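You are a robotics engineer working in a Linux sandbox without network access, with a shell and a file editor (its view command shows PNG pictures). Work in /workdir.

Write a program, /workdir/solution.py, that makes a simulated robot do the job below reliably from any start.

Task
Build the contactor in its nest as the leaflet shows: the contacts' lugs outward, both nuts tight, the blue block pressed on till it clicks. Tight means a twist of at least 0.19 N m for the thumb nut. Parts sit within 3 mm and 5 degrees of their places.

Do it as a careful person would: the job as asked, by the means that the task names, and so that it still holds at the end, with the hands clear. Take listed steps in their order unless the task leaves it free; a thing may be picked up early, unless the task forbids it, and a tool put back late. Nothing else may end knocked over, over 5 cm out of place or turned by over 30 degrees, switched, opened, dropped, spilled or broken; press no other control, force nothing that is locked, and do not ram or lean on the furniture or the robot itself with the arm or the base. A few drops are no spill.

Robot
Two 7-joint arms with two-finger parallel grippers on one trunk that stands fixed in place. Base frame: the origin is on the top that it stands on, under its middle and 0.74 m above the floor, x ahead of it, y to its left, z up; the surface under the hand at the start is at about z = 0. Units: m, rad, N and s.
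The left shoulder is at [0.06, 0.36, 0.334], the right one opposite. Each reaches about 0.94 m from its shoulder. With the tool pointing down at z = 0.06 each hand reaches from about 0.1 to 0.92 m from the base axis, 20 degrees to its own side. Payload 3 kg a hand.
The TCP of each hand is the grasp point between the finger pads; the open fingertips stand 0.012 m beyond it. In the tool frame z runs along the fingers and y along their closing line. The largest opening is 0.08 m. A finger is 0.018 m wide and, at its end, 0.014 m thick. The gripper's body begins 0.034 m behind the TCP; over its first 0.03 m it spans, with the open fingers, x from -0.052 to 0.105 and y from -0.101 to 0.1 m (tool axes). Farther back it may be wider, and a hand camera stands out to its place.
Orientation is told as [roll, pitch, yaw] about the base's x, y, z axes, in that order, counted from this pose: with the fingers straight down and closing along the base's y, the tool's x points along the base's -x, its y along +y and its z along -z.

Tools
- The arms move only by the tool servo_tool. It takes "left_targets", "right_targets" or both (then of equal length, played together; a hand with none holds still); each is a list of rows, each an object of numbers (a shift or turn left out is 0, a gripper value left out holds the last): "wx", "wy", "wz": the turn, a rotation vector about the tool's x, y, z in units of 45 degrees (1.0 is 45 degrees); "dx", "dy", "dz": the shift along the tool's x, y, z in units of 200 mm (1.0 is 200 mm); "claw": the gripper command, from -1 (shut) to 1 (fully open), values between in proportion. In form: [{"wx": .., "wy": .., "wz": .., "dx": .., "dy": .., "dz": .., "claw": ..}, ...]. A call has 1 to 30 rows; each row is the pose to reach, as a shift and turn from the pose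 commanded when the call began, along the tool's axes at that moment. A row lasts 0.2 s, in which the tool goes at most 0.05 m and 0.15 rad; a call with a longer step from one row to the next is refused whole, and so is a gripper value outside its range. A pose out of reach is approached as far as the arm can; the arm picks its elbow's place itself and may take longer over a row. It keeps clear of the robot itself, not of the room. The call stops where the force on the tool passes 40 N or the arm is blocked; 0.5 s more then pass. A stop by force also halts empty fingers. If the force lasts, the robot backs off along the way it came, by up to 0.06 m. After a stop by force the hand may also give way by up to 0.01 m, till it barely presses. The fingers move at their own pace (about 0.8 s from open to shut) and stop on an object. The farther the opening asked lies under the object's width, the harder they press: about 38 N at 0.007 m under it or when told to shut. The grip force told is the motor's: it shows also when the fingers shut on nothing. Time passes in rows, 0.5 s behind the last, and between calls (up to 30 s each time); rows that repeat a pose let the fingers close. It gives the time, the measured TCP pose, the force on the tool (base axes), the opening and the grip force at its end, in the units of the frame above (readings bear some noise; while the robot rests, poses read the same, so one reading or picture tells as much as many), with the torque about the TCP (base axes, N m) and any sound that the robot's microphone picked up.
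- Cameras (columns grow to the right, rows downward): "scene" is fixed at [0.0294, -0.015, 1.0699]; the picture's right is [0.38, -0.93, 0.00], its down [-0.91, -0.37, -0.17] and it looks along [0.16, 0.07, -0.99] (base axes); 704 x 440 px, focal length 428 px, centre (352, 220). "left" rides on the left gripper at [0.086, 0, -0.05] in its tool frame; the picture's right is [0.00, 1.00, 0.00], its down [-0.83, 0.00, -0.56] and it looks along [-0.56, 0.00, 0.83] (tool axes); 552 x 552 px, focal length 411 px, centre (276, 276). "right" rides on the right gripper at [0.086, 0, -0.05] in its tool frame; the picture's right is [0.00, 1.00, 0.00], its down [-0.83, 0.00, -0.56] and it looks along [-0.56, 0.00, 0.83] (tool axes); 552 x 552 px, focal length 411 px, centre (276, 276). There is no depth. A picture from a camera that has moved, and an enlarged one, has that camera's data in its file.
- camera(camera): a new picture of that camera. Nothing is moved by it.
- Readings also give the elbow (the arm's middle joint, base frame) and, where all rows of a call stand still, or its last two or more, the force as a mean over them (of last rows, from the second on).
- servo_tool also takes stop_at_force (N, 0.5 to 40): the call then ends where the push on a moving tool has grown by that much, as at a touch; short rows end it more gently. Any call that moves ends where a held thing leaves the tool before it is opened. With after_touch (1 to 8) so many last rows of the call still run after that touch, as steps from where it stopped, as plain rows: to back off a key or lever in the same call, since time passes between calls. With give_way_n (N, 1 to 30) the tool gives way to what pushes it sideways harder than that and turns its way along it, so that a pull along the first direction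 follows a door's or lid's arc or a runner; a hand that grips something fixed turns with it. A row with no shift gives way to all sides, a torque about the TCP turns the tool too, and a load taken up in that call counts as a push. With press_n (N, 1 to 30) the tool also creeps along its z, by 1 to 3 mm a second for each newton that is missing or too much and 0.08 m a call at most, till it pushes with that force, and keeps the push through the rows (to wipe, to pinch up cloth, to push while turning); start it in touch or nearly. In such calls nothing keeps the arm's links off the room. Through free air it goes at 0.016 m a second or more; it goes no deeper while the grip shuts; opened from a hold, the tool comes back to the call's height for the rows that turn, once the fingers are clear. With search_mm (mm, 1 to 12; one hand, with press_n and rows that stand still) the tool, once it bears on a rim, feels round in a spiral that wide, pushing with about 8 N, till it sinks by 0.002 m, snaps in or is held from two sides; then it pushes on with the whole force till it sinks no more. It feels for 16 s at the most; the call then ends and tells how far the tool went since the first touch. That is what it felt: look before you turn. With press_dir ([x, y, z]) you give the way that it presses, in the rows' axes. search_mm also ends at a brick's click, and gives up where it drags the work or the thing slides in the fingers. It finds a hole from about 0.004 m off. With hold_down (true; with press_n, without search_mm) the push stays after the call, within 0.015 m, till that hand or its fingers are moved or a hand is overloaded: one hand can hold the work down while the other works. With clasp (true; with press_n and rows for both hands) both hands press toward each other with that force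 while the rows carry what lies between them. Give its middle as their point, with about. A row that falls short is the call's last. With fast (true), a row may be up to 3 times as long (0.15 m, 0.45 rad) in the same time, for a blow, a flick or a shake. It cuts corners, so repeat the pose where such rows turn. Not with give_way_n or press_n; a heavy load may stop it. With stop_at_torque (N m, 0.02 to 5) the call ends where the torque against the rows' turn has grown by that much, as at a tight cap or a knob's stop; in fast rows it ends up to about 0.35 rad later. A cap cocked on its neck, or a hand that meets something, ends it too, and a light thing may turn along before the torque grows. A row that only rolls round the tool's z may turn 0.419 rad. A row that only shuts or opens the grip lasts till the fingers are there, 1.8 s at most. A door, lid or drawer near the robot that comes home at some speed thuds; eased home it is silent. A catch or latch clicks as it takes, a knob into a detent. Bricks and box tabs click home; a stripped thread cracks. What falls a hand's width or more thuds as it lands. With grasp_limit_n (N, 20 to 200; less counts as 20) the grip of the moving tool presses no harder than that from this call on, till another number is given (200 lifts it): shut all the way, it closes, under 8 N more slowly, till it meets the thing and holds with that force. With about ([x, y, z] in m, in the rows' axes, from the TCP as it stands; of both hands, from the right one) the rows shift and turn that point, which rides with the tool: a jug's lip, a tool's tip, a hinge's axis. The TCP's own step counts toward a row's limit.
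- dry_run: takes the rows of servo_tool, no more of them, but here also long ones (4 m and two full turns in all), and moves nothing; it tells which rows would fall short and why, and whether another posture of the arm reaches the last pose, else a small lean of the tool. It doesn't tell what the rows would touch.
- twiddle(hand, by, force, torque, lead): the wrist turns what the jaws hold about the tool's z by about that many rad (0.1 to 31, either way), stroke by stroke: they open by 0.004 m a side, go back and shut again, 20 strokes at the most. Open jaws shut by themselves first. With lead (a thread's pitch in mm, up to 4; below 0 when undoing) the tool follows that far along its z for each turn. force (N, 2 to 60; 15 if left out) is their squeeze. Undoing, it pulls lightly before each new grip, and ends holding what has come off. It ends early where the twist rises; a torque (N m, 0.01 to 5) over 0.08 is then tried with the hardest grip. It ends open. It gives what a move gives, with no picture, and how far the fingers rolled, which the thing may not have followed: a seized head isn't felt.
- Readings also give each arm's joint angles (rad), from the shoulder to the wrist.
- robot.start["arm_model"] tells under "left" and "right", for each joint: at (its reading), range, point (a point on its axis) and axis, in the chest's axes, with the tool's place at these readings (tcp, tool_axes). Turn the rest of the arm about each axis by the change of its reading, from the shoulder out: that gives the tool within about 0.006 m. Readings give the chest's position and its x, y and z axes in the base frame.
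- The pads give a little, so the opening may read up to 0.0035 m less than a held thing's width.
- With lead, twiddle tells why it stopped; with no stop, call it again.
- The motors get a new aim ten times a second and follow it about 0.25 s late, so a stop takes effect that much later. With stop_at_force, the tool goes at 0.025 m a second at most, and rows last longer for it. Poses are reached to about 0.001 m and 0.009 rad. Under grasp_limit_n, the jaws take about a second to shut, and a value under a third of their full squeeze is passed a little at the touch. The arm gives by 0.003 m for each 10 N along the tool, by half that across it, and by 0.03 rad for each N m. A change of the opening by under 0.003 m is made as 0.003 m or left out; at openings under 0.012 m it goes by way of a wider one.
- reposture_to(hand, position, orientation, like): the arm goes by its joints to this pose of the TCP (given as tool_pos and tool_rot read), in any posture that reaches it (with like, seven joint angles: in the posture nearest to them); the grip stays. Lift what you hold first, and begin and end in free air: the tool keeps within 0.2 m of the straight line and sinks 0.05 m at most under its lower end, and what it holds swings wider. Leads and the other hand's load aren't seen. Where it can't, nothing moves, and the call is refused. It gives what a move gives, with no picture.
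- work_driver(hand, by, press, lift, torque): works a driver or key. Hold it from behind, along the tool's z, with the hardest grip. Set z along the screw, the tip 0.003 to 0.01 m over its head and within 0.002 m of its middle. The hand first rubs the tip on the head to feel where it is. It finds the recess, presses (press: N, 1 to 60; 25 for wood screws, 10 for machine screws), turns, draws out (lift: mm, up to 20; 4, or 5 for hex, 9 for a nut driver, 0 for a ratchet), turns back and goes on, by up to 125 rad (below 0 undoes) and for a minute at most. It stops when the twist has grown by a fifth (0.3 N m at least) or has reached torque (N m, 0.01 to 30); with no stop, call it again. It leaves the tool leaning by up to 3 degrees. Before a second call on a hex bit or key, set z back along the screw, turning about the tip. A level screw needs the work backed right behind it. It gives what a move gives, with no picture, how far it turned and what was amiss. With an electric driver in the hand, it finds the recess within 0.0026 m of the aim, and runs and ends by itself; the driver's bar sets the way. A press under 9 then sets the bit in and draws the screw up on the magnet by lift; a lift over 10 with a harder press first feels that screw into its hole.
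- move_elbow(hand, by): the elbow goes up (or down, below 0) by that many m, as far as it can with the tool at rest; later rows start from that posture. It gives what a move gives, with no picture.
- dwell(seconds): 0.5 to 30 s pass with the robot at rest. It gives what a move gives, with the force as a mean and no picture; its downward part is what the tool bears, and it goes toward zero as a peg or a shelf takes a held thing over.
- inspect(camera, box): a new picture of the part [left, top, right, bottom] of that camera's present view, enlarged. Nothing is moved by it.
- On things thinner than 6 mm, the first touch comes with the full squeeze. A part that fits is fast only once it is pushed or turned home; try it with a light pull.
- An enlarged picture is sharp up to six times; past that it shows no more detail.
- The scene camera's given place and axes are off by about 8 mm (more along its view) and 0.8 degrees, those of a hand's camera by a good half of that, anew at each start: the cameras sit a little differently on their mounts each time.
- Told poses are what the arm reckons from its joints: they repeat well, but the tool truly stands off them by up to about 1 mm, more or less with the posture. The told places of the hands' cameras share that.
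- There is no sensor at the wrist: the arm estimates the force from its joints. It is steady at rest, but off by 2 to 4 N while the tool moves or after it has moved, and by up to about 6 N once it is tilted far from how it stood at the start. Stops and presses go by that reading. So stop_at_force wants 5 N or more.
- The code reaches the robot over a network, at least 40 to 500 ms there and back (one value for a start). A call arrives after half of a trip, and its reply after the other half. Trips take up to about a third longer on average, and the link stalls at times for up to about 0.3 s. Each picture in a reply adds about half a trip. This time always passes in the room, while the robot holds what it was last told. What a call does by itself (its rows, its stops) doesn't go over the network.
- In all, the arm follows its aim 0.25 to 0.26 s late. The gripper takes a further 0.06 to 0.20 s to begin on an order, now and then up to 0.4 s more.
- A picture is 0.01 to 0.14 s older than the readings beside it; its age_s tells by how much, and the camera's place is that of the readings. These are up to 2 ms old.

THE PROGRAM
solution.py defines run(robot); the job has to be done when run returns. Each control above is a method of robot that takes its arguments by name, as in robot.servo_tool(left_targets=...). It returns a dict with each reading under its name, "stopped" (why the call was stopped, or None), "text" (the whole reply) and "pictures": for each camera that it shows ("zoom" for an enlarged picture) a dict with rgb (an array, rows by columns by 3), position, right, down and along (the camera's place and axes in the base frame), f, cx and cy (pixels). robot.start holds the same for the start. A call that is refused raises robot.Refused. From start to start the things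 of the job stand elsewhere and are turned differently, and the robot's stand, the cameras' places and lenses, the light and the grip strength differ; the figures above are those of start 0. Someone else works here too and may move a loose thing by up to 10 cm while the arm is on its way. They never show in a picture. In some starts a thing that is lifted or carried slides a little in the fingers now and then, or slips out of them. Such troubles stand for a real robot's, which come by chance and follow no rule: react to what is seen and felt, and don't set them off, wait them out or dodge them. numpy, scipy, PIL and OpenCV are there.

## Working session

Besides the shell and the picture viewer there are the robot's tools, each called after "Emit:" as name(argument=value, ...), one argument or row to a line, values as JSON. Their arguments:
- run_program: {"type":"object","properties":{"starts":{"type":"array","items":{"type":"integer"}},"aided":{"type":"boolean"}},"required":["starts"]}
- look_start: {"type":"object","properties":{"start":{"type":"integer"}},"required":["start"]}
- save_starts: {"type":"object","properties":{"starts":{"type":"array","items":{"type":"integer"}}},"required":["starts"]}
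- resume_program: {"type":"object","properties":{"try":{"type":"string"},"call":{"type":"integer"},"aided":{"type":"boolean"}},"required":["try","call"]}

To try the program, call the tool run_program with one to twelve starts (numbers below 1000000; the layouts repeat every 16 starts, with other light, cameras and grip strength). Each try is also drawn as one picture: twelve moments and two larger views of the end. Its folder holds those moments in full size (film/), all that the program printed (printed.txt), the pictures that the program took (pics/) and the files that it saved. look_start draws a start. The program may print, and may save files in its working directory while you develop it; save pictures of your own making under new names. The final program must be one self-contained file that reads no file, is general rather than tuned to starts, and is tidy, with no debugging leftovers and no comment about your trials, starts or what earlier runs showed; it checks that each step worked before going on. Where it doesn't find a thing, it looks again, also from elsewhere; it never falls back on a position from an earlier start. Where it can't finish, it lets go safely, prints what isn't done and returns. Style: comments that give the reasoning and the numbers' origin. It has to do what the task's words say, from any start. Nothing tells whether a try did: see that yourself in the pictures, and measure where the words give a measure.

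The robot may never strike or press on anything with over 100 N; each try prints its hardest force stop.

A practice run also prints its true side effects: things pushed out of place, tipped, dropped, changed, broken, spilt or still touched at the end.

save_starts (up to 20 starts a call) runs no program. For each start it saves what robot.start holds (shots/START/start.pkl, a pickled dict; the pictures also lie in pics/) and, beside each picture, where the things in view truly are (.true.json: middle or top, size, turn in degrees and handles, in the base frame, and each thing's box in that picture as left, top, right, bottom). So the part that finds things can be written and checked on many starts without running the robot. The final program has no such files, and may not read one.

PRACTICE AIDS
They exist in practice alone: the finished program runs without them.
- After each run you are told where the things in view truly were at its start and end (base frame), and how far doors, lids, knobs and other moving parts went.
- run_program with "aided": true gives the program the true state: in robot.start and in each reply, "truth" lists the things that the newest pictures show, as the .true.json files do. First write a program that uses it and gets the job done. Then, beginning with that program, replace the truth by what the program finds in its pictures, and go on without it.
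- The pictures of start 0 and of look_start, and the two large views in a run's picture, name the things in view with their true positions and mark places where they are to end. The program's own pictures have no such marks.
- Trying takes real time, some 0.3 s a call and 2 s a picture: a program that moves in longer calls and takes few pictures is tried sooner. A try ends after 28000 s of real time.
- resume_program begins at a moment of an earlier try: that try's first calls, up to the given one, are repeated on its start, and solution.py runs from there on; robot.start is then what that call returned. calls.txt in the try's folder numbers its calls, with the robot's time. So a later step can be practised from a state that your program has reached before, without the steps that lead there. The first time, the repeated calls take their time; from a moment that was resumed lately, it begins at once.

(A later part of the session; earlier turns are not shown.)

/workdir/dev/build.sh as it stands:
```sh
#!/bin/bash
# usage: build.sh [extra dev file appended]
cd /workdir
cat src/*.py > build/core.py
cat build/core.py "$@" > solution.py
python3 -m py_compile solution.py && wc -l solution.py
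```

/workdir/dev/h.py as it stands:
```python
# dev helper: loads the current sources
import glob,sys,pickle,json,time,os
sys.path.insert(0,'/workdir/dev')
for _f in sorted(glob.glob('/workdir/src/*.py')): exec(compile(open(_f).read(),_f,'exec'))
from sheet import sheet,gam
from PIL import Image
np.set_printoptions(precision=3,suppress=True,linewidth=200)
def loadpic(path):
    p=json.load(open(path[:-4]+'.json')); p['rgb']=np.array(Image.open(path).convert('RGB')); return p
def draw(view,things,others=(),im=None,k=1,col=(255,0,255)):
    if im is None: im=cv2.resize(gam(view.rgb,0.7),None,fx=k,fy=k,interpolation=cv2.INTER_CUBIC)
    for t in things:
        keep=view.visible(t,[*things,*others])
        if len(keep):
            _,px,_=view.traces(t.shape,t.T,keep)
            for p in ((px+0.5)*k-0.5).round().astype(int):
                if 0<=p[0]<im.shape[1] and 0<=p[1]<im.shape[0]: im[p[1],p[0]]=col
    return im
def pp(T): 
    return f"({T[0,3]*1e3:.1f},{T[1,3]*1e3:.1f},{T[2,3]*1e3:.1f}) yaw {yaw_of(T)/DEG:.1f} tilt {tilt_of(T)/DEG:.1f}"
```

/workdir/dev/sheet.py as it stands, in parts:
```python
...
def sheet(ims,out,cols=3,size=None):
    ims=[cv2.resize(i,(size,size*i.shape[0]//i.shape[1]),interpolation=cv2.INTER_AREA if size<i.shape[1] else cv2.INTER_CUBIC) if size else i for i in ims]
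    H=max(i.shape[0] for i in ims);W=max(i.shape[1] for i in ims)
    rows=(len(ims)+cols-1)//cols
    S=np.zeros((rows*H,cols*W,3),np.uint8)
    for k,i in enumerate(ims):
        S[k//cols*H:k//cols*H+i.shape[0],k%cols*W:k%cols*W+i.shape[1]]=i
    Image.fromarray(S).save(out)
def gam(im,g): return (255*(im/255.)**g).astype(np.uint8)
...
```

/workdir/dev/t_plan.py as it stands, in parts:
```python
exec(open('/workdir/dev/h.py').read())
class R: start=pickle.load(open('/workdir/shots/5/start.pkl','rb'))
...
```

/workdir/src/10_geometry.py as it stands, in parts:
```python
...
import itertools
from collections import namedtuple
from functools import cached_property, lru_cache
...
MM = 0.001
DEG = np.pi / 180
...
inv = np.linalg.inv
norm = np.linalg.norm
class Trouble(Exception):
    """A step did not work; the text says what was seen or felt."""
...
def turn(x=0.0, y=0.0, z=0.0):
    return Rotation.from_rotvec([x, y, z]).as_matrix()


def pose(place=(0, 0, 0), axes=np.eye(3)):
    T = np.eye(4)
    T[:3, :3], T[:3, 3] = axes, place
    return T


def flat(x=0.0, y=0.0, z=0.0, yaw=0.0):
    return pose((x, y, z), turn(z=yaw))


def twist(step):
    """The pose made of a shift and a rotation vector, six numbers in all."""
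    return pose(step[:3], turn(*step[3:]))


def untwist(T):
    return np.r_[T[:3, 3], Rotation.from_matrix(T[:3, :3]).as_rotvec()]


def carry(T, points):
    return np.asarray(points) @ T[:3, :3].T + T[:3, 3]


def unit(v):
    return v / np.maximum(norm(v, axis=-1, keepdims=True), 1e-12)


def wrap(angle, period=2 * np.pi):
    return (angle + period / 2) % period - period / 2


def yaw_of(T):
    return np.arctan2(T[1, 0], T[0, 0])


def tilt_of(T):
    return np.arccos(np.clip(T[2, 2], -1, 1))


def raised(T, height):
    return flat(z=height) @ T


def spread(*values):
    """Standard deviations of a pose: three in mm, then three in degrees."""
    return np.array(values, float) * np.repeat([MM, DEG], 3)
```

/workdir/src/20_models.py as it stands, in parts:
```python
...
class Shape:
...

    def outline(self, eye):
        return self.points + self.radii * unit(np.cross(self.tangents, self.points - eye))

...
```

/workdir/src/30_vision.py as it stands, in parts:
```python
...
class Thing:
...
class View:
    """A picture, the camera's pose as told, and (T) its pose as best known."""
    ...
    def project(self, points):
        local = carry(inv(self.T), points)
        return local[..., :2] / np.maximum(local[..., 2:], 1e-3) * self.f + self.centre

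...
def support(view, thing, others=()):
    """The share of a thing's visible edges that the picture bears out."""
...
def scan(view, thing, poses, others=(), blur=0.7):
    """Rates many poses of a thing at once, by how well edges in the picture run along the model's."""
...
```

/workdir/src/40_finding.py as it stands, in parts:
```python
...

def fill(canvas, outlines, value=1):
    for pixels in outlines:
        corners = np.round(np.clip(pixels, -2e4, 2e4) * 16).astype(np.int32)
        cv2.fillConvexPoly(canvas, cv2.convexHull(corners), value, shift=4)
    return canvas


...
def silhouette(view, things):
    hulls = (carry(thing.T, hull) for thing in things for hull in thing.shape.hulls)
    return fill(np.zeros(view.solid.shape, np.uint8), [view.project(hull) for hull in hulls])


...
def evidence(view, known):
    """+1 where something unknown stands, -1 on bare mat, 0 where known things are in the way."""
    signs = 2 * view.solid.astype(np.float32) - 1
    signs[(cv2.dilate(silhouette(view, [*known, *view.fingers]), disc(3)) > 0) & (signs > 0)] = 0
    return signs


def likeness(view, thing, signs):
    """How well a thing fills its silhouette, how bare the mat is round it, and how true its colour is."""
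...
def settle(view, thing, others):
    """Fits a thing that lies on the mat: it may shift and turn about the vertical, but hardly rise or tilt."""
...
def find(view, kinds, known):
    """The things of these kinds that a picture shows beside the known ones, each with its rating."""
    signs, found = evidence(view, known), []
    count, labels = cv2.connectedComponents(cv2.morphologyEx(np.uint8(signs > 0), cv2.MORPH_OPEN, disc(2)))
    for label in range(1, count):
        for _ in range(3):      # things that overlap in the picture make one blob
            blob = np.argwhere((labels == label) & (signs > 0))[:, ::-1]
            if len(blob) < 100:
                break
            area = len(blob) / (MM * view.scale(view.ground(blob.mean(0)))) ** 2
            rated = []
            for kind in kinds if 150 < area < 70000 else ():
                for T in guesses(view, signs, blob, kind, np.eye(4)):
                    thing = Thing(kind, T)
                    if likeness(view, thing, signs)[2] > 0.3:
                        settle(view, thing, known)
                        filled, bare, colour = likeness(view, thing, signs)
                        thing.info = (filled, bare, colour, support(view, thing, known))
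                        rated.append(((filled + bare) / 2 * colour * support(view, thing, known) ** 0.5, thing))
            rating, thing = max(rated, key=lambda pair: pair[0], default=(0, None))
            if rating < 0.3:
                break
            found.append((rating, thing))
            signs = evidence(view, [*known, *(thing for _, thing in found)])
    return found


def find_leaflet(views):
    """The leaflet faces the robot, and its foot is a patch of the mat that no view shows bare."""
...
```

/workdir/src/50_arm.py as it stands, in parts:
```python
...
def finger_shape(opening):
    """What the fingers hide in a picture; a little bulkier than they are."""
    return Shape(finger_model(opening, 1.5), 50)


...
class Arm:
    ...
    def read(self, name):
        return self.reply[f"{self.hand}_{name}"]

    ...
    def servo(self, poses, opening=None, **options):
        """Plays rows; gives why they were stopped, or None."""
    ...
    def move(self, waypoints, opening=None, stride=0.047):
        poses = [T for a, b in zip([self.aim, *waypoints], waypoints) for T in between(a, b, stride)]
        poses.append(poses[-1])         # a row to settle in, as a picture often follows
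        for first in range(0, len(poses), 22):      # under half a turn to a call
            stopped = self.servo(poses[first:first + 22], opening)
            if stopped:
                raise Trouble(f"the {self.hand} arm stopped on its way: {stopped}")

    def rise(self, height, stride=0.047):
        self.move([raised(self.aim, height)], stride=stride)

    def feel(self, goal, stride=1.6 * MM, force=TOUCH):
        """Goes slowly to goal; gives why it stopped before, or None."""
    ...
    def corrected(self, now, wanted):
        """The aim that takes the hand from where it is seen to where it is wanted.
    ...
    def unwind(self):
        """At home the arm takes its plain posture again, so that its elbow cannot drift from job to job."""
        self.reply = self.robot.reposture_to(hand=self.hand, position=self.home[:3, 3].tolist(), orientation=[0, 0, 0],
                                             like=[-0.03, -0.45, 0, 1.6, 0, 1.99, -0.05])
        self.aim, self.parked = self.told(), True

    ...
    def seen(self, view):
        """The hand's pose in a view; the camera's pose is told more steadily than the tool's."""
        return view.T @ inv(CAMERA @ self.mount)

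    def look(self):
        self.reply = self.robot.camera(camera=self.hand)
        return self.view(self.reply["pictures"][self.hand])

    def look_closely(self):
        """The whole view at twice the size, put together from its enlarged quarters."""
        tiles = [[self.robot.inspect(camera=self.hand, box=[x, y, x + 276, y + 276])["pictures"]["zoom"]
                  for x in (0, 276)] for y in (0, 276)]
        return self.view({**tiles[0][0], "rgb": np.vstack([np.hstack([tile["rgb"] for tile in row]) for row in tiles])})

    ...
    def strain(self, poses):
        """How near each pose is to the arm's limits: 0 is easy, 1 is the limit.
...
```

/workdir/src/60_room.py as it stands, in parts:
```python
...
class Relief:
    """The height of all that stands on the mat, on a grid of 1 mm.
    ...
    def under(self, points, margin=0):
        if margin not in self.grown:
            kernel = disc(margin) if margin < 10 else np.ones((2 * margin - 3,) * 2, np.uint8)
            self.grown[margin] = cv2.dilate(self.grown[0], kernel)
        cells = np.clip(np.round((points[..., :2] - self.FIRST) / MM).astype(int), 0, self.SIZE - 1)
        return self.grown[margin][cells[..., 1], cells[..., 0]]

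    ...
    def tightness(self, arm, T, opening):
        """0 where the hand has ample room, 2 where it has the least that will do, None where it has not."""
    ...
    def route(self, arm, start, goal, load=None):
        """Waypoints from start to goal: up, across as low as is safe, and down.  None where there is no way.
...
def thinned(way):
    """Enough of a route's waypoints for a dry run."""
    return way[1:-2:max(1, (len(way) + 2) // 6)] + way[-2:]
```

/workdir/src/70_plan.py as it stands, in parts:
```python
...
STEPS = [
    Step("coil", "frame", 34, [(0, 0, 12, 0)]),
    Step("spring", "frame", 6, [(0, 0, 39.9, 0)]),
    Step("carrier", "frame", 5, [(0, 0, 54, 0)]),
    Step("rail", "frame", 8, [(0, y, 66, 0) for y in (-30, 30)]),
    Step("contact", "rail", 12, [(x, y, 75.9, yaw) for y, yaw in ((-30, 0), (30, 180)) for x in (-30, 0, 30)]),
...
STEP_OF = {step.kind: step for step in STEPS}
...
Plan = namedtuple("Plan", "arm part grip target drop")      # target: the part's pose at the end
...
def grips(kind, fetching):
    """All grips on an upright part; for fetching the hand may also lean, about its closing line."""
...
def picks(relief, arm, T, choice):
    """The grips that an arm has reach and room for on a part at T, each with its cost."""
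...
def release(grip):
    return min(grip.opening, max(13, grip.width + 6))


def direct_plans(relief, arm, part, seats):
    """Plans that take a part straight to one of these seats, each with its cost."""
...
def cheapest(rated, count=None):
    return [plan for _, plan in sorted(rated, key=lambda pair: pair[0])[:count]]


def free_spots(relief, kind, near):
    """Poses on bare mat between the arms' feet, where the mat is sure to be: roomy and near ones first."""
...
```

```bash
cd /workdir; sed -i 's/^    return flat(z=height) @ T$/    return flat(z=height) @ T/' src/10_geometry.py
cat > src/80_bench.py <<'E'
# --------------------------------------------------- knowing what is where

DOWN = -34.28 * DEG         # the lean at which a hand's camera looks straight down
# Where the camera goes to survey the mat: x, y and height.  The first four cover it;
# the rest see past the arms' feet, the post and the frame, and out to the arms' reach.
STATIONS = [(0.28, 0.45, 0.55), (0.28, 0.15, 0.55), (0.28, -0.15, 0.55), (0.28, -0.45, 0.55),
            (0.16, -0.1, 0.42), (0.45, -0.15, 0.5), (0.45, -0.6, 0.5), (0.16, -0.65, 0.5),
            (0.16, 0.1, 0.42), (0.45, 0.15, 0.5), (0.45, 0.6, 0.5), (0.16, 0.65, 0.5)]


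def viewpoint(point, yaw, distance, lean=0.0):
    """The hand's pose from which its camera looks at a point."""
    axes = turn(z=yaw) @ turn(y=lean)
    return pose(point - axes @ (CAMERA[:3, 3] + distance * CAMERA[:3, 2]), axes)


class Bench:
    """What stands where, and the ways of the arms among it."""

    def __init__(self, robot):
        self.robot = robot
        self.arms = [Arm(robot, hand) for hand in ("left", "right")]
        self.frame = self.nest = self.leaflet = None
        self.loose, self.placed = [], []

    @property
    def assembly(self):
        return [self.frame, self.nest, *self.placed] if self.frame else []

    @property
    def fixed(self):
        return self.assembly + [self.leaflet] * bool(self.leaflet)

    def relief(self):
        return Relief(self.fixed + self.loose)

    def wanted(self):
        """How many of each kind have still to be built in."""
        return Counter({step.kind: len(step.seats) for step in STEPS}) - Counter(part.kind for part in self.placed)

    def missing(self):
        return self.wanted() - Counter(part.kind for part in self.loose)

    def travel(self, arm, goal, opening=None, load=None, relief=None):
        """Takes the hand to goal by a clear way, if there is one that the arm can follow."""
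        self.clear_for(arm)
        way = (relief or self.relief()).route(arm, arm.aim, goal, load)
        if way is None or not arm.can(thinned(way)):
            return False
        arm.move(way, opening)
        return True

    def park(self, arm):
        if not arm.parked:
            way = self.relief().route(arm, arm.aim, arm.home)
            if way is not None and arm.can(thinned(way)):
                arm.move(way)
            else:       # going by its joints, the hand may sink 0.05 m; the leaflet is 0.27 m high
                arm.rise(max(0.0, 0.4 - arm.aim[2, 3]))
            arm.unwind()

    def clear_for(self, arm):
        for other in self.arms:
            if other is not arm:
                self.park(other)

    def survey(self, stations):
        for x, y, height in stations:
            arm = self.arms[y < 0]
            if self.travel(arm, viewpoint((x, y, 0), np.pi, height, DOWN), WIDE):
                yield arm.look_closely()

    def take_stock(self):
        """Finds the frame and the leaflet, gauges the cameras on the frame, and then finds the parts."""
        for arm in self.arms:
            arm.rise(max(0.0, 0.4 - arm.aim[2, 3]))
            arm.unwind()
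        views, stands = [], []
        for view in self.survey(STATIONS):
            views.append(view)
            stands += find(view, ["stand"], [])
            self.leaflet = find_leaflet(views) if len(views) >= 4 else None
            if self.leaflet and max(stands, key=rating_of, default=(0,))[0] > 0.45:
                break
        else:
            raise Trouble("the frame or the leaflet is not to be seen")
        T = max(stands, key=rating_of)[1].T
        self.frame, self.nest = Thing("frame", T), Thing("nest", T)
        for arm in reversed(self.arms):
            self.gauge(arm)
        for view in views:
            view.T = view.told @ view.arm.mount
        self.leaflet = find_leaflet(views) or self.leaflet
        fit(views, {self.leaflet: spread(4, 4, 0, 0, 0, 1.5)}, reaches=(8, 6, 4, 3))
        self.merge(found for view in views for found in find(view, self.wanted(), self.fixed))
        self.search(self.wanted(), STATIONS[4:])

    def gauge(self, arm):
        """Measures how the camera truly sits on the hand, from views of the frame from all round."""
        middle = carry(self.frame.T, (0, 0, 0.04))
        outward = np.r_[unit(middle[:2] - arm.shoulder[:2]), 0]
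        relief, views = self.relief(), []
        for roll, distance in ((80, 0.33), (10, 0.26), (-70, 0.33), (-150, 0.26)):
            yaw = np.arctan2(-outward[1], -outward[0]) + arm.side * roll * DEG
            for shift, more in itertools.product((0, 0.05, 0.1), (0, 0.06)):
                T = viewpoint(middle + shift * outward, yaw, distance + more)
                if arm.strain([T])[0] < 1 and relief.tightness(arm, T, WIDE) == 0 and self.travel(arm, T, WIDE, None, relief):
                    views.append(arm.look())
                    break
        stand = Thing("stand", self.frame.T)
        # The mounts are told to be off by some 5 mm and half a degree; each pose, by less than 1 mm.
        arm.mount = arm.mount @ fit(views, {stand: spread(6, 6, 0, 0, 0, 2)}, (), (9, 7, 5, 4, 3, 2, 1.5, 1, 0.7, 0.5),
                                    spread(0.4, 0.4, 0.4, 0.04, 0.04, 0.04), spread(5, 5, 5, 0.5, 0.5, 0.5))
        if len(views) < 2 or np.median([support(view, stand) for view in views]) < 0.3:
            raise Trouble(f"the {arm.hand} camera could not be gauged on the frame")
        self.frame.T = self.nest.T = stand.T
        fit(views, {self.frame: spread(0.7, 0.7, 0, 0, 0, 0.7), self.nest: spread(0.7, 0.7, 0, 0, 0, 0.7)})

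    def merge(self, finds):
        """Adds the best rated finds to the loose parts; a second find in the same place is the same part."""
        for rating, part in sorted(finds, key=rating_of, reverse=True):
            middle = carry(part.T, part.shape.middle)
            near = any(other.shape.near(carry(inv(other.T), middle), 6 * MM) for other in self.loose)
            if not near and (rating > 0.6 or rating > 0.45 and part.kind in self.missing()):
                self.loose.append(part)

    def note(self, view, held=()):
        """Brings the loose parts up to date with a picture: forgets those that are gone, adds those that have come."""
        around = [*self.fixed, *held]
        signs = evidence(view, around)
        for part in list(self.loose):
            pixels = view.project(carry(part.T, np.vstack(part.shape.hulls)))
            if view.inside(pixels).all():
                trial = Thing(part.kind, part.T)
                settle(view, trial, around + [other for other in self.loose if other is not part])
                filled, _, colour = likeness(view, trial, signs)
                if filled > 0.75 and colour > 0.5 and support(view, trial, around) > 0.4:
                    part.T = trial.T
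                elif silhouette(view, [part])[signs == 0].sum() < 0.15 * silhouette(view, [part]).sum():
                    self.loose.remove(part)
        self.merge(find(view, self.wanted(), around + self.loose))

    def search(self, kinds, stations=STATIONS):
        """Looks over the mat till no part of these kinds is missing; says whether that came about."""
        looks = self.survey(stations)
        while set(kinds) & set(self.missing()):
            view = next(looks, None)
            if view is None:
                return False
            self.note(view)
        return True

    def register(self, view, held=()):
        """Corrects a view by the frame, so that it tells places on the frame truly."""
        told, hands = view.T, [*view.fingers, *held]
        view.T = view.arm.slack @ told
        inside = [inv(told) @ thing.T for thing in hands]
        settled = {part: spread(0.3, 0.3, 0.2, 0.2, 0.2, 0.3) for part in self.placed}
        fit([view], {self.frame: None, self.nest: spread(0.3, 0.3, 0, 0, 0, 0.2), **settled}, held,
            (2.5, 1.8, 1.2, 0.9, 0.7, 0.5), spread(1.5, 1.5, 1.5, 0.12, 0.12, 0.12))
        for thing, T in zip(hands, inside):
            thing.T = view.T @ T
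        view.arm.slack = view.T @ inv(told)


E
cat > src/90_job.py <<'E'
# ----------------------------------------------------------------- the job

class Job(Bench):
    def __init__(self, robot):
        super().__init__(robot)
        self.plan = None        # the plan whose part is in the fingers
        self.inside = None      # that part's pose in the hand's frame

    # -- planning

    def open_seats(self, step):
        seats = [self.frame.T @ flat(x * MM, y * MM, z * MM, yaw * DEG) for x, y, z, yaw in step.seats]
        taken = [part.seat[:3, 3] for part in self.placed if part.kind == step.kind]
        return [seat for seat in seats if all(norm(seat[:3, 3] - place) > 0.01 for place in taken)]

    def relief_for(self, step, others=()):
        """The bench as it will be at the end of a step, but for that step's own parts."""
        built = [Thing(earlier.kind, seat) for earlier in STEPS[:STEPS.index(step)] for seat in self.open_seats(earlier)]
        return Relief([*self.fixed, *built, *others])

    def hover(self, plan):
        """Where the hand waits over a part: the fingertips 50 mm up, over any loose part."""
        hand = plan.part.T @ plan.grip.T
        return raised(hand, 0.065 - hand[2, 3])

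    def offer(self, plan):
        """Where the hand first holds a part over its target."""
        on_frame = plan.target[2, 3] > 6 * MM
        return raised(plan.target @ plan.grip.T, (STEP_OF[plan.part.kind].entry + 14 if on_frame else 25) * MM)

    def load(self, kind, inside):
        return carry(inside, SHAPES[kind].points[::6])

    def workable(self, plan, relief):
        """Tries the whole of a plan in a dry run."""
        arm, hover, offer = plan.arm, self.hover(plan), self.offer(plan)
        self.clear_for(arm)
        there = relief.route(arm, arm.aim, hover)
        over = there and relief.route(arm, hover, offer, self.load(plan.part.kind, inv(plan.grip.T)))
        return over and arm.can([*thinned(there), plan.part.T @ plan.grip.T, hover, *thinned(over), plan.target @ plan.grip.T])

    def choose(self, rated, relief, count=30):
        """The cheapest plan that its arm can carry out; changing arms costs a little."""
        plans = cheapest(((cost + 0.7 * plan.arm.parked, plan) for cost, plan in rated), count)
        for arm in dict.fromkeys(plan.arm for plan in plans):
            for plan in plans:
                if plan.arm is arm and self.workable(plan, relief):
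                    return plan
        return None

    def fetch_plan(self, part, relief):
        """A plan that sets a part down where it can be taken straight to its seat."""
        step = STEP_OF[part.kind]
        others = [other for other in self.loose if other is not part]
        without, later = Relief(self.fixed + others), self.relief_for(step, others)
        seats = self.open_seats(step)
        rated = [(cost + 0.7 * arm.parked, (arm, grip)) for arm in self.arms
                 for cost, grip in picks(relief, arm, part.T, grips(part.kind, True))]
        if not rated:
            return None

        @lru_cache(None)
        def worth(place):
            ahead = Thing(part.kind, np.frombuffer(place).reshape(4, 4))
            return min((cost for arm in self.arms for cost, _ in direct_plans(later, arm, ahead, seats)), default=99)

        spots = [T for poses in itertools.islice(free_spots(without, part.kind, part.T[:3, 3]), 0, 120, 4) for T in poses]
        for arm, grip in cheapest(rated, 40):
            hover = self.hover(Plan(arm, part, grip, None, 0))
            self.clear_for(arm)
            there = relief.route(arm, arm.aim, hover)
            if there is None or not arm.can([*thinned(there), part.T @ grip.T]):
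                continue
            plans = ((cost + worth(T.tobytes()) + 0.3 * abs(wrap(yaw_of(T) - yaw_of(part.T))), Plan(arm, part, grip, T, 0))
                     for T in spots for cost, _ in picks(without, arm, T, [grip]))
            plan = self.choose(itertools.islice((pair for pair in plans if pair[0] < 99), 30), relief, 8)
            if plan:
                return plan
        return None

    # -- handling

    def pick(self, plan):
        """Takes the plan's part, after a look at it.  Gives False where it is not as the plan took it to be."""
        arm, part, grip = plan.arm, plan.part, plan.grip
        planned = part.T
        if not self.travel(arm, self.hover(plan), grip.opening):
            raise Trouble(f"no clear way to the {part.kind}")
        for _ in range(3):
            view = arm.look()
            self.note(view)
            hand = part.T @ grip.T
            if (part not in self.loose or norm(untwist(inv(planned) @ part.T) / spread(8, 8, 8, 8, 8, 8)) > 1
                    or self.relief().tightness(arm, hand, grip.opening) is None):
                return False
            goal = arm.corrected(arm.seen(view), hand)
            sideways = norm(goal[:2, 3] - arm.aim[:2, 3])
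            arm.move([raised(goal, max(0.0, part.shape.high[2] + 0.018 - hand[2, 3]))])
            if sideways < 3 * MM:
                break
        stopped = arm.feel(goal, 4 * MM)
        if stopped and arm.aim[2, 3] - goal[2, 3] > 2 * MM:
            raise Trouble(f"the fingers met something over the {part.kind}: {stopped}")
        arm.grip(0)
        self.loose.remove(part)
        self.plan, self.inside = plan, inv(grip.T)
        if abs(arm.opening - grip.width + 1) > 4:
            raise Trouble(f"the fingers closed to {arm.opening:.1f} mm on the {part.kind}, not to {grip.width}")
        arm.rise(0.04, 0.015)
        self.held(arm.look())
        return True

    def held(self, view):
        """Measures how the part lies in the fingers; gives it as a thing in that view."""
        hand, kind = view.arm.seen(view), self.plan.part.kind
        part = Thing(kind, hand @ self.inside)
        # The pads centre it and square it up; it may shift between them and swing about the closing line.
        loose = np.kron(np.eye(2), abs(self.inside[:3, :3].T)) @ spread(2, 1, 1.5, 0.7, 2, 2.5)
        loose[5] *= bool(PERIODS[kind])
        fit([view], {part: loose}, reaches=(2, 1.5, 1, 0.7, 0.5, 0.4))
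        sureness = support(view, part)
        if sureness < 0.55:
            slips = [twist((x * MM, 0, z * MM, 0, swing * DEG, 0)) for x in np.arange(-12, 12.1, 1.5)
                     for z in np.arange(-12, 4.6, 1.5) for swing in range(-30, 31, 5)]
            poses = [hand @ slip @ self.inside for slip in slips]
            for i in np.argsort(-scan(view, part, poses))[:4]:
                trial = Thing(kind, poses[i])
                fit([view], {trial: loose}, reaches=(1.5, 1, 0.7, 0.5))
                if support(view, trial) > sureness + 0.08:
                    part, sureness = trial, support(view, trial)
        if sureness < 0.3:
            raise Trouble(f"the {kind} is not to be seen in the fingers")
        self.inside = inv(hand) @ part.T
        return part

    def bring(self, plan):
        if not self.travel(plan.arm, self.offer(plan), load=self.load(plan.part.kind, self.inside)):
            raise Trouble(f"no clear way with the {plan.part.kind}")

    def let_go(self):
        arm = self.plan.arm
        arm.grip(release(self.plan.grip))
        self.plan = None
        arm.rise(0.035, 0.012)

    def set_down(self, plan):
        """Sets the held part down on the mat."""
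        arm = plan.arm
        self.bring(plan)
        view = arm.look()
        part = self.held(view)
        self.note(view, [part])
        if self.relief().under(carry(plan.target, part.shape.points), 4).max() > 0:
            raise Trouble(f"the spot for the {part.kind} is no longer free")
        goal = arm.corrected(arm.seen(view), plan.target @ inv(self.inside))
        arm.move([raised(goal, 6 * MM)])
        arm.feel(raised(goal, -1.5 * MM))
        self.let_go()
        self.loose.append(Thing(part.kind, plan.target))
        self.note(arm.look())

    def seat_of(self, plan):
        """The plan's seat, shifted with the part that bears it."""
        bases = [part for part in self.placed if part.kind == STEP_OF[plan.part.kind].base]
        if not bases:
            return plan.target
        base = min(bases, key=lambda part: norm(part.T[:3, 3] - plan.target[:3, 3]))
        return flat(*base.T[:3, 3], yaw_of(base.T)) @ inv(base.seat) @ plan.target

    def compare(self, plan):
        """Looks; gives the hand's pose, and the pose that would seat its part."""
        view = plan.arm.look()
        part = self.held(view)
        self.register(view, [part])
        return plan.arm.seen(view), self.seat_of(plan) @ inv(self.inside)

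    def line_up(self, plan, heights):
        """Comes down over the seat by stages, correcting at each; gives the aim that will seat the part."""
        arm = plan.arm
        for height in heights:
            now, wanted = self.compare(plan)
            goal = arm.corrected(now, wanted)
            miss = norm((wanted @ self.inside - now @ self.inside)[:2, 3]), norm(untwist(inv(now) @ wanted)[3:])
            if now[2, 3] - wanted[2, 3] < heights[-1] + 1.5 * MM and miss[0] < 0.75 * MM and miss[1] < 0.7 * DEG:
                break
            arm.move([raised(goal, height)], stride=0.01)
        return goal

    def insert(self, plan):
        """Lowers the held part onto its seat, till it is there by touch and by sight."""
        arm, step = plan.arm, STEP_OF[plan.part.kind]
        over = (step.entry + 2.5) * MM
        for attempt in range(4):
            goal = self.line_up(plan, [over + 5 * MM] * (attempt == 0) + [over] * 4)
            stopped = arm.feel(raised(goal, plan.drop or -1 * MM))
            now, wanted = self.compare(plan)
            left = now[2, 3] - wanted[2, 3] - plan.drop
            if left < 1.5 * MM or step.kind in ("nut", "block"):
                return
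            print(f"the {step.kind} stopped {left / MM:.1f} mm over its seat; lining it up again")
            arm.rise(over - plan.drop - left, 5 * MM)
        raise Trouble(f"the {step.kind} does not go down onto its seat")

    def check(self, plan):
        """Looks whether a part that was let go sits in its seat, and books it."""
        view = plan.arm.look()
        part = Thing(plan.part.kind, self.seat_of(plan))
        self.register(view, [Thing(part.kind, part.T)])
        fit([view], {part: spread(1, 1, 1.5, 2, 2, 2 * bool(PERIODS[part.kind]))}, self.assembly)
        part.seat = plan.target
        off = untwist(inv(plan.target) @ part.T)
        sureness = support(view, part, self.assembly)
        print(part.kind, "sits", np.round(off / spread(1, 1, 1, 1, 1, 1), 1), round(sureness, 2))
        self.placed.append(part)

    def tighten(self, plan):
        for _ in range(4):
            reply = plan.arm.reply = self.robot.twiddle(hand=plan.arm.hand, by=31, force=15, torque=0.3, lead=0.8)
            print(reply["text"])
            if reply["stopped"]:
                break
        plan.arm.aim = plan.arm.told()

    def press(self, plan):
        plan.arm.servo([plan.arm.aim] * 15, press_n=30)
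        print(plan.arm.reply["text"])

    def build_in(self, plan):
        self.bring(plan)
        self.insert(plan)
        if plan.part.kind == "nut":
            self.tighten(plan)
        if plan.part.kind == "block":
            self.press(plan)
        self.let_go()
        self.check(plan)

    # -- the order of work

    def advance(self, step):
        """Does one thing toward a step: builds a part in, or fetches one nearer."""
        parts = [part for part in self.loose if part.kind == step.kind]
        if not parts:
            if not self.search([step.kind]):
                raise Trouble(f"no {step.kind} is to be seen on the mat")
            return
        relief, seats = self.relief(), self.open_seats(step)
        plan = self.choose((pair for arm in self.arms for part in parts for pair in direct_plans(relief, arm, part, seats)), relief)
        if plan:
            if self.pick(plan):
                self.build_in(plan)
        elif not any(self.fetch(part) for part in parts):
            raise Trouble(f"no {step.kind} can be taken from where it lies")

    def fetch(self, part):
        plan = self.fetch_plan(part, self.relief())
        if plan and self.pick(plan):
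            self.set_down(plan)
        return plan is not None

    def make_room(self):
        """Fetches away the parts that the growing contactor would hem in."""
        for part in list(self.loose):
            step = STEP_OF[part.kind]
            if part in self.loose and STEPS.index(step) > 3 and norm(part.T[:2, 3] - self.frame.T[:2, 3]) < 0.22:
                later = self.relief_for(step, [part])
                if not any(any(picks(later, arm, part.T, grips(part.kind, False))) for arm in self.arms):
                    self.fetch(part)

    def work(self):
        if not self.frame:
            self.take_stock()
            self.make_room()
        for step in STEPS:
            while self.open_seats(step):
                self.advance(step)
        for arm in self.arms:
            self.park(arm)


def run(robot):
    Job(robot).work()
E
python3 - <<'E'
s=open('/workdir/src/10_geometry.py').read()
s=s.replace("from collections import namedtuple","from collections import Counter, namedtuple")
open('/workdir/src/10_geometry.py','w').write(s)
s=open('/workdir/src/20_models.py').read()
s=s.replace('''    def outline(self, eye):''','''    def near(self, point, margin):
        return bool(((point > self.low - margin) & (point < self.high + margin)).all())

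    def outline(self, eye):''')
open('/workdir/src/20_models.py','w').write(s)
s=open('/workdir/src/40_finding.py').read()
s=s.replace("key=lambda pair: pair[0]","key=rating_of").replace("                        thing.info = (filled, bare, colour, support(view, thing, known))\n","")
s=s.replace("def fill(canvas",'''def rating_of(pair):
    return pair[0]


def fill(canvas''')
open('/workdir/src/40_finding.py','w').write(s)
s=open('/workdir/src/70_plan.py').read()
s=s.replace("key=lambda pair: pair[0]","key=rating_of")
open('/workdir/src/70_plan.py','w').write(s)
E
cat > dev/wrap.py <<'E'


# ======================= DEV WRAPPER (not part of the final program) =======================
import pickle, time, traceback, os, sys
DEV = dict(resume=None, stop=None)
class Proxy:
    def __init__(s, r): s._r = r; s.n = 0; s.start = r.start; s.Refused = r.Refused; s.pics = 2
    def __getattr__(s, k):
        f = getattr(s._r, k)
        def g(**kw):
            s.n += 1
            r = f(**kw)
            if k in ('camera', 'inspect'): s.pics += 1
            if r.get('stopped'): LOG(f'   [{k} stopped: {r["stopped"]}]')
            for key in r:
                if 'sound' in key.lower() or 'hear' in key.lower(): LOG('   [sound]', key, r[key])
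            if k == 'dry_run':
                bad = [v for kk, v in r.items() if 'fall short' in kk]
                if bad: LOG('   [dry]', str(bad[0])[:150])
            return r
        return g
P = None; _log = None; REC = []
def LOG(*a):
    _log.write(f'{P.n:4d} ' + ' '.join(str(x) for x in a) + '\n'); _log.flush()
_print = print
def print(*a):
    _print(*a); LOG('>>', *a)
def f6(T): return ' '.join(f'{v:.1f}' for v in untwist(T) / spread(1, 1, 1, 1, 1, 1))
def p3(T): return f'({T[0,3]*1e3:.0f},{T[1,3]*1e3:.0f},{T[2,3]*1e3:.0f}) {yaw_of(T)/DEG:.0f}d' + (f' tilt {tilt_of(T)/DEG:.0f}' if tilt_of(T) > 0.03 else '')
def hook(cls, name, after=None, before=None):
    f = getattr(cls, name)
    def g(self, *a, **k):
        if before: before(self, *a, **k)
        r = f(self, *a, **k)
        if after: after(self, r, *a, **k)
        return r
    setattr(cls, name, g)
def rec(job, view, extra=(), tag=''):
    REC.append(dict(call=view.call, pic=view.pic, hand=view.arm.hand, T=view.T, tag=tag, opening=view.arm.opening, fingers=view.fingers[0].T,
                    things=[(t.kind, t.T) for t in [*extra, *job.fixed, *job.loose]], n=len(extra)))
def _v(arm, view, *a): view.call = P.n; view.pic = P.pics
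hook(Arm, 'view', _v)
hook(Bench, 'gauge', lambda j, r, arm: LOG('gauge', arm.hand, f6(arm.mount), 'frame', f6(j.frame.T), 'nest', f6(inv(j.frame.T) @ j.nest.T)))
hook(Bench, 'take_stock', lambda j, r: LOG('stock', 'leaflet', p3(j.leaflet.T), 'missing', dict(j.missing()), len(j.loose), [(t.kind, p3(t.T)) for t in j.loose]))
def _n0(j, view, *a): j._before = list(j.loose)
def _n1(j, r, view, *a):
    for t in j._before:
        if t not in j.loose: LOG('   gone', t.kind, p3(t.T), 'pic', view.pic)
    for t in j.loose:
        if t not in j._before: LOG('   new', t.kind, p3(t.T), 'pic', view.pic)
    rec(j, view, tag='note')
hook(Bench, 'note', _n1, _n0)
def _held(j, part, view):
    LOG('   held', f6(j.plan.grip.T @ j.inside), 'sup %.2f open %.1f pic %d' % (support(view, part), view.arm.opening, view.pic)); rec(j, view, [part], 'held')
hook(Job, 'held', _held)
hook(Bench, 'register', lambda j, r, view, held=(): (rec(j, view, held, 'reg'), setattr(j, '_sup', support(view, j.frame, [*j.assembly, *held]))))
hook(Job, 'compare', lambda j, r, plan: LOG('      off', f6(inv(r[1] @ j.inside) @ r[0] @ j.inside), 'frame sup %.2f' % j._sup, 'F', plan.arm.read('wrist_force')))
hook(Job, 'pick', before=lambda j, p: LOG('PICK', p.part.kind, p.arm.hand, p3(p.part.T), 'w', p.grip.width, 'hand', p3(p.part.T @ p.grip.T), '->',
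     p3(inv(j.frame.T) @ p.target) if p.target[2, 3] > 0.006 else 'MAT ' + p3(p.target), 'drop', p.drop))
def checkpoint(j, *a):
    if j.plan: return
    state = dict(arms=[{k: v for k, v in a.__dict__.items() if k != 'robot'} for a in j.arms], pics=P.pics,
                 **{k: [{kk: vv for kk, vv in t.__dict__.items() if kk != 'shape'} for t in (getattr(j, k) if k in ('loose', 'placed') else [getattr(j, k)])] for k in ('frame', 'nest', 'leaflet', 'loose', 'placed')})
    for a in state['arms']: a['reply'] = {k: v for k, v in a['reply'].items() if k != 'pictures'}
    os.makedirs('state', exist_ok=True); pickle.dump(state, open(f'state/{P.n}.pkl', 'wb')); LOG('checkpoint', 'cpu %.0f' % time.process_time())
    if DEV['stop'] and DEV['stop'](j): raise SystemExit
hook(Job, 'advance', before=checkpoint)
hook(Job, 'make_room', before=checkpoint)
def restore(j, state):
    for a, d in zip(j.arms, state['arms']): a.__dict__.update(d)
    def thing(d):
        t = Thing(d['kind'], d['T']); t.__dict__.update(d); return t
    for k in ('frame', 'nest', 'leaflet'): setattr(j, k, thing(state[k][0]))
    for k in ('loose', 'placed'): setattr(j, k, [thing(d) for d in state[k]])
def run(robot):
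    global P, _log
    P = Proxy(robot); _log = open('dev.log', 'w'); t0 = time.time()
    if DEV['resume']:
        P.start = pickle.load(open('/workdir/shots/0/start.pkl', 'rb'))
    job = Job(P)
    if DEV['resume']: restore(job, pickle.load(open(DEV['resume'], 'rb')))
    try: job.work()
    except SystemExit: pass
    except Exception: print(traceback.format_exc()[-900:])
    pickle.dump(REC, open('rec.pkl', 'wb')); LOG('END real %.0f cpu %.0f' % (time.time() - t0, time.process_time()))
E
cat > dev/ov.py <<'E'
# overlay: ov.py RUN pic[,pic..] [zoom] [cols] [crop x0,y0,x1,y1]
exec(open('/workdir/dev/h.py').read())
run=glob.glob('/workdir/runs/'+sys.argv[1]+'*')[0]; REC=pickle.load(open(run+'/rec.pkl','rb'))
k=float(sys.argv[3]) if len(sys.argv)>3 else 1; ims=[]
for n in eval('['+sys.argv[2]+']'):
    f=glob.glob(f'{run}/pics/{n:03d}_*.png')[0]; v=View(loadpic(f)); rs=[r for r in REC if r['pic']==n]
    im=cv2.resize(gam(v.rgb,0.7),None,fx=k,fy=k,interpolation=cv2.INTER_CUBIC)
    if rs and 'zoom' not in f:
        r=rs[-1]; v.T=r['T']; v.fingers=[Thing('fingers',r['fingers'],finger_shape(round(r['opening'])))]
        th=[Thing(*t) for t in r['things']]
        draw(v,th[r['n']:],th,im,k,(255,255,0)); draw(v,th[:r['n']],th,im,k,(255,0,255))
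    if len(sys.argv)>5:
        a,b,c,d=(int(x*k) for x in eval(sys.argv[5])); im=im[b:d,a:c].copy()
    cv2.putText(im,str(n),(5,15),0,0.5,(255,255,255),1); ims.append(im)
sheet(ims,'/workdir/view/a.png',int(sys.argv[4]) if len(sys.argv)>4 else min(3,len(ims)))
E
echo "DEV['stop']=lambda j: len(j.placed)>=3" > dev/opt.py; dev/build.sh dev/wrap.py dev/opt.py
```

```text
1523 solution.py
```

Emit:
run_program(
  starts=[7],
  aided=true,
)

```text
start 7: the program ran to its end; ended at 39 s after 34 calls; force stops 0; side effects: none; picture: runs/010_start7/film.png
truly, at the start (base frame, m): magnet coil middle [0.29, 0.213, 0.014], turned 29.0 degrees; return spring middle [0.144, 0.272, 0.007], turned 133.0 degrees; contact carrier middle [0.138, 0.17, 0.02], turned 20.0 degrees; contact bridge middle [0.191, -0.173, 0.006], turned 18.0 degrees; contact bridge middle [0.459, -0.131, 0.006], turned -51.0 degrees; contact bridge middle [0.444, 0.089, 0.006], turned 93.0 degrees; terminal rail middle [0.262, 0.373, 0.011], turned -90.0 degrees; fixed contact middle [0.201, -0.01, 0.01], turned -168.0 degrees; fixed contact middle [0.507, -0.352, 0.01], turned -89.0 degrees; fixed contact middle [0.445, 0.017, 0.01], turned -165.0 degrees; terminal rail middle [0.416, 0.394, 0.011], turned -160.0 degrees; fixed contact middle [0.387, -0.165, 0.01], turned 0.0 degrees; fixed contact middle [0.384, 0.069, 0.01], turned 1.0 degrees; fixed contact middle [0.15, 0.097, 0.01], turned 130.0 degrees; arc chute middle [0.439, 0.185, 0.02], turned -78.0 degrees; thumb nut middle [0.213, -0.102, 0.007], turned -96.0 degrees
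truly, at the end (base frame, m): magnet coil middle [0.29, 0.213, 0.014], turned 29.0 degrees; return spring middle [0.144, 0.272, 0.007], turned 133.0 degrees; contact carrier middle [0.138, 0.17, 0.02], turned 20.0 degrees; contact bridge middle [0.191, -0.173, 0.006], turned 18.0 degrees; contact bridge middle [0.459, -0.131, 0.006], turned -51.0 degrees; contact bridge middle [0.444, 0.089, 0.006], turned 93.0 degrees; terminal rail middle [0.262, 0.373, 0.011], turned -90.0 degrees; fixed contact middle [0.201, -0.01, 0.01], turned -168.0 degrees; fixed contact middle [0.507, -0.352, 0.01], turned -89.0 degrees; fixed contact middle [0.445, 0.017, 0.01], turned -165.0 degrees; terminal rail middle [0.416, 0.394, 0.011], turned -160.0 degrees; fixed contact middle [0.387, -0.165, 0.01], turned 0.0 degrees; fixed contact middle [0.384, 0.069, 0.01], turned 1.0 degrees; fixed contact middle [0.15, 0.097, 0.01], turned 130.0 degrees; arc chute middle [0.439, 0.185, 0.02], turned -78.0 degrees; thumb nut middle [0.213, -0.102, 0.007], turned -96.0 degrees
   self.gauge(arm)
    ~~~~~~~~~~^^^^^
  File "solution.py", line 1471, in g
    r = f(self, *a, **k)
  File "solution.py", line 1098, in gauge
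    views.append(arm.look())
                 ~~~~~~~~^^
  File "solution.py", line 744, in look
    return self.view(self.reply["pictures"][self.hand])
           ~~~~~~~~~^^^^^^^^^^^^^^^^^^^^^^^^^^^^^^^^^^^
  File "solution.py", line 1471, in g
    r = f(self, *a, **k)
  File "solution.py", line 735, in view
    view.fingers = [Thing("fingers", self.seen(view), finger_shape(round(self.opening)))]
                                                                         ^^^^^^^^^^^^
  File "solution.py", line 669, in opening
    return self.read("opening") / MM
           ~~~~~~~~~^^^^^^^^^^^
  File "solution.py", line 661, in read
    return self.reply[f"{self.hand}_{name}"]
           ~~~~~~~~~~^^^^^^^^^^^^^^^^^^^^^^^
KeyError: 'right_opening'
```

```bash
cd /workdir; wc -l src/*.py; python3 - <<'E'
s=open('/workdir/src/50_arm.py').read()
s=s.replace('''        self.reply = self.robot.camera(camera=self.hand)
        return self.view(self.reply["pictures"][self.hand])''','''        return self.view(self.robot.camera(camera=self.hand)["pictures"][self.hand])''')
open('/workdir/src/50_arm.py','w').write(s)
E
cat runs/010_start7/dev.log; ls runs/010_start7/pics | tail -4; dev/build.sh dev/wrap.py dev/opt.py
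```

```text
   83 src/10_geometry.py
  204 src/20_models.py
   16 src/25_shapes.py
  177 src/30_vision.py
  143 src/40_finding.py
  144 src/50_arm.py
  110 src/60_room.py
  113 src/70_plan.py
  165 src/80_bench.py
  282 src/90_job.py
 1437 total
  34 >>    self.gauge(arm)
    ~~~~~~~~~~^^^^^
  File "solution.py", line 1471, in g
    r = f(self, *a, **k)
  File "solution.py", line 1098, in gauge
    views.append(arm.look())
                 ~~~~~~~~^^
  File "solution.py", line 744, in look
    return self.view(self.reply["pictures"][self.hand])
           ~~~~~~~~~^^^^^^^^^^^^^^^^^^^^^^^^^^^^^^^^^^^
  File "solution.py", line 1471, in g
    r = f(self, *a, **k)
  File "solution.py", line 735, in view
    view.fingers = [Thing("fingers", self.seen(view), finger_shape(round(self.opening)))]
                                                                         ^^^^^^^^^^^^
  File "solution.py", line 669, in opening
    return self.read("opening") / MM
           ~~~~~~~~~^^^^^^^^^^^
  File "solution.py", line 661, in read
    return self.reply[f"{self.hand}_{name}"]
           ~~~~~~~~~~^^^^^^^^^^^^^^^^^^^^^^^
KeyError: 'right_opening'

  34 END real 31 cpu 3
037_zoom.json
037_zoom.png
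041_right.json
041_right.png
1522 solution.py
```

Emit:
run_program(
  starts=[7],
  aided=true,
)

```text
start 7: the program ran to its end; ended at 195 s after 148 calls; force stops 0; side effects: ct coil is still touched; picture: runs/011_start7/film.png
truly, at the start (base frame, m): magnet coil middle [0.29, 0.213, 0.014], turned 29.0 degrees; return spring middle [0.144, 0.272, 0.007], turned 133.0 degrees; contact carrier middle [0.138, 0.17, 0.02], turned 20.0 degrees; contact bridge middle [0.191, -0.173, 0.006], turned 18.0 degrees; contact bridge middle [0.459, -0.131, 0.006], turned -51.0 degrees; contact bridge middle [0.444, 0.089, 0.006], turned 93.0 degrees; terminal rail middle [0.262, 0.373, 0.011], turned -90.0 degrees; fixed contact middle [0.201, -0.01, 0.01], turned -168.0 degrees; fixed contact middle [0.507, -0.352, 0.01], turned -89.0 degrees; fixed contact middle [0.445, 0.017, 0.01], turned -165.0 degrees; terminal rail middle [0.416, 0.394, 0.011], turned -160.0 degrees; fixed contact middle [0.387, -0.165, 0.01], turned 0.0 degrees; fixed contact middle [0.384, 0.069, 0.01], turned 1.0 degrees; fixed contact middle [0.15, 0.097, 0.01], turned 130.0 degrees; arc chute middle [0.439, 0.185, 0.02], turned -78.0 degrees; thumb nut middle [0.213, -0.102, 0.007], turned -96.0 degrees
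truly, at the end (base frame, m): magnet coil middle [0.301, 0.05, 0.026], turned 0.0 degrees; return spring middle [0.144, 0.272, 0.007], turned 133.0 degrees; contact carrier middle [0.138, 0.17, 0.02], turned 20.0 degrees; contact bridge middle [0.191, -0.173, 0.006], turned 18.0 degrees; contact bridge middle [0.459, -0.131, 0.006], turned -51.0 degrees; contact bridge middle [0.444, 0.089, 0.006], turned 93.0 degrees; terminal rail middle [0.262, 0.373, 0.011], turned -90.0 degrees; fixed contact middle [0.13, 0.04, 0.01], turned -155.0 degrees; fixed contact middle [0.507, -0.352, 0.01], turned -89.0 degrees; terminal rail middle [0.416, 0.394, 0.011], turned -160.0 degrees; fixed contact middle [0.387, -0.165, 0.01], turned 0.0 degrees; fixed contact middle [0.15, 0.097, 0.01], turned 130.0 degrees; arc chute middle [0.421, 0.261, 0.02], turned -90.0 degrees; thumb nut middle [0.213, -0.102, 0.007], turned -96.0 degrees; thumb nut middle [0.394, -0.074, 0.007], turned 47.0 degrees; auxiliary block middle [0.232, -0.335, 0.013], turned 68.0 degrees
ast):
  File "solution.py", line 1518, in run
    try: job.work()
         ~~~~~~~~^^
  File "solution.py", line 1430, in work
    self.advance(step)
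    ~~~~~~~~~~~~^^^^^^
  File "solution.py", line 1470, in g
    r = f(self, *a, **k)
  File "solution.py", line 1405, in advance
    self.build_in(plan)
    ~~~~~~~~~~~~~^^^^^^
  File "solution.py", line 1384, in build_in
    self.insert(plan)
    ~~~~~~~~~~~^^^^^^
  File "solution.py", line 1350, in insert
    now, wanted = self.compare(plan)
                  ~~~~~~~~~~~~^^^^^^
  File "solution.py", line 1470, in g
    r = f(self, *a, **k)
  File "solution.py", line 1327, in compare
    part = self.held(view)
  File "solution.py", line 1470, in g
    r = f(self, *a, **k)
  File "solution.py", line 1286, in held
    raise Trouble(f"the {kind} is not to be seen in the fingers")
<run_path>.Trouble: the coil is not to be seen in the fingers
```

```bash
cd /workdir; cat runs/011_start7/dev.log
```

```text
  43 gauge right 1.2 -1.9 1.7 -0.1 -0.0 -0.0 frame 299.9 49.7 -0.2 -0.0 -0.0 89.8 nest 0.0 0.2 -0.0 0.0 0.0 -0.0
  44    [dry] row 6, 7, 8 (row 6: joint 1, 6, 7 at its end (1 is at the shoulder); short by 0.021 m and 0.89 rad; another posture of the arm reaches the last pose)
  59 gauge left 0.4 -0.7 -2.4 0.0 0.2 -0.2 frame 300.8 48.7 -0.2 -0.0 -0.0 90.0 nest -0.1 -0.0 -0.0 0.0 0.0 0.0
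  59 stock leaflet (605,-26,0) 93d missing {} 18 [('contact', '(385,69,0) 0d'), ('rail', '(263,371,0) 90d'), ('nut', '(395,-75,-0) 0d'), ('contact', '(388,-165,-0) 0d'), ('nut', '(214,-103,-0) 0d'), ('contact', '(201,-13,-0) -169d'), ('contact', '(149,95,0) 130d'), ('contact', '(446,15,0) -165d'), ('bridge', '(192,-175,-0) 18d'), ('block', '(230,-337,0) 68d'), ('contact', '(508,-354,0) -88d'), ('coil', '(291,212,-0) 29d'), ('carrier', '(139,168,0) 20d'), ('bridge', '(445,88,-0) 93d'), ('bridge', '(458,-133,0) 129d'), ('chute', '(440,184,-0) 102d'), ('rail', '(417,392,-0) 20d'), ('spring', '(144,270,-0) -0d')]
  59 checkpoint cpu 11
  60    [dry] row 7, 8, 9 (row 7: joint 7 at its end (1 is at the shoulder); short by 0.001 m and 0.977 rad; another posture of the arm reaches the last pose)
  62 PICK contact left (385,69,0) 0d w 2.9 hand (385,53,24) 0d -> MAT (280,-160,0) 30d drop 0
  72    held 0.4 0.0 0.6 -0.1 -0.6 0.4 sup 0.93 open 2.0 pic 29
  75    held -0.2 0.2 0.0 -0.1 -0.3 0.3 sup 0.95 open 2.0 pic 30
  77    [servo_tool stopped: stopped in row 5 (left hand): the force on the tool changed by as much as was asked; the commanded pose now lies on the row's line, as far along as the tool got]
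  82 PICK contact left (201,-13,-0) -169d w 2.9 hand (198,4,24) 11d -> MAT (140,-80,0) -150d drop 0
  85    gone contact (201,-13,-0) -169d pic 32
  85    new contact (130,38,-0) -156d pic 32
  86    [dry] row 7, 8, 9 (row 7: joint 2, 7 at its end (1 is at the shoulder); short by 0.004 m and 0.89 rad; another posture of the arm reaches the last pose)
  87    [dry] row 7, 8, 9 (row 7: joint 7 at its end (1 is at the shoulder); short by 0.002 m and 0.82 rad; another posture of the arm reaches the last pose)
  93 PICK contact right (446,15,-0) -165d w 2.9 hand (444,31,26) -165d tilt 15 -> MAT (440,-20,0) -150d drop 0
 102    held 0.5 -0.5 -0.2 1.0 -1.9 0.1 sup 0.93 open 1.9 pic 34
 105    held 0.5 -0.4 -0.1 1.0 -2.2 0.4 sup 0.90 open 1.9 pic 35
 112 PICK chute right (440,184,-0) 102d w 22 hand (440,184,45) -168d -> MAT (420,260,0) 90d drop 0
 120    held 0.4 -0.8 -0.3 0.3 0.0 -0.2 sup 0.92 open 21.2 pic 38
 123    held 0.4 -0.9 -0.3 -0.2 0.0 -0.1 sup 0.90 open 21.2 pic 39
 128 checkpoint cpu 15
 129 PICK coil right (291,212,-0) 29d w 42 hand (294,206,34) -61d -> (-0,-0,12) -90d drop 0.0
 139    held -0.4 0.4 -0.8 -0.0 -0.4 -0.2 sup 0.94 open 41.6 pic 43
 142    held -0.3 -0.3 0.8 2.6 -0.1 0.7 sup 0.59 open 41.3 pic 44
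 142       off 0.3 -3.3 48.4 2.3 -0.0 1.2 frame sup 0.81 F [1.4, 1.4, -0.1]
 144    held 0.1 -1.6 -2.9 -3.9 -1.2 -0.3 sup 0.78 open 41.3 pic 45
 144       off 0.9 -1.0 38.2 -6.3 -1.1 -0.8 frame sup 0.82 F [-0.8, 0.5, -1.9]
 146    held 0.1 -1.5 -2.9 -3.9 -1.3 -0.3 sup 0.74 open 41.3 pic 46
 146       off 0.1 0.1 35.9 -0.2 -0.0 0.1 frame sup 0.83 F [-0.6, -1.3, -1.2]
 148 >> ast):
  File "solution.py", line 1518, in run
    try: job.work()
         ~~~~~~~~^^
  File "solution.py", line 1430, in work
    self.advance(step)
    ~~~~~~~~~~~~^^^^^^
  File "solution.py", line 1470, in g
    r = f(self, *a, **k)
  File "solution.py", line 1405, in advance
    self.build_in(plan)
    ~~~~~~~~~~~~~^^^^^^
  File "solution.py", line 1384, in build_in
    self.insert(plan)
    ~~~~~~~~~~~^^^^^^
  File "solution.py", line 1350, in insert
    now, wanted = self.compare(plan)
                  ~~~~~~~~~~~~^^^^^^
  File "solution.py", line 1470, in g
    r = f(self, *a, **k)
  File "solution.py", line 1327, in compare
    part = self.held(view)
  File "solution.py", line 1470, in g
    r = f(self, *a, **k)
  File "solution.py", line 1286, in held
    raise Trouble(f"the {kind} is not to be seen in the fingers")
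<run_path>.Trouble: the coil is not to be seen in the fingers

 148 END real 148 cpu 16
```

```bash
cd /workdir; python3 - <<'E'
s=open('/workdir/dev/ov.py').read()
s=s.replace("f=glob.glob(f'{run}/pics/{n:03d}_*.png')[0];","f=sorted(glob.glob(f'{run}/pics/*.png'),key=lambda f:int(os.path.basename(f).split('_')[0]))[n];")
open('/workdir/dev/ov.py','w').write(s)
E
python3 dev/ov.py 011 43,44,45,47 1.4 2
```

```text
(no output)
```

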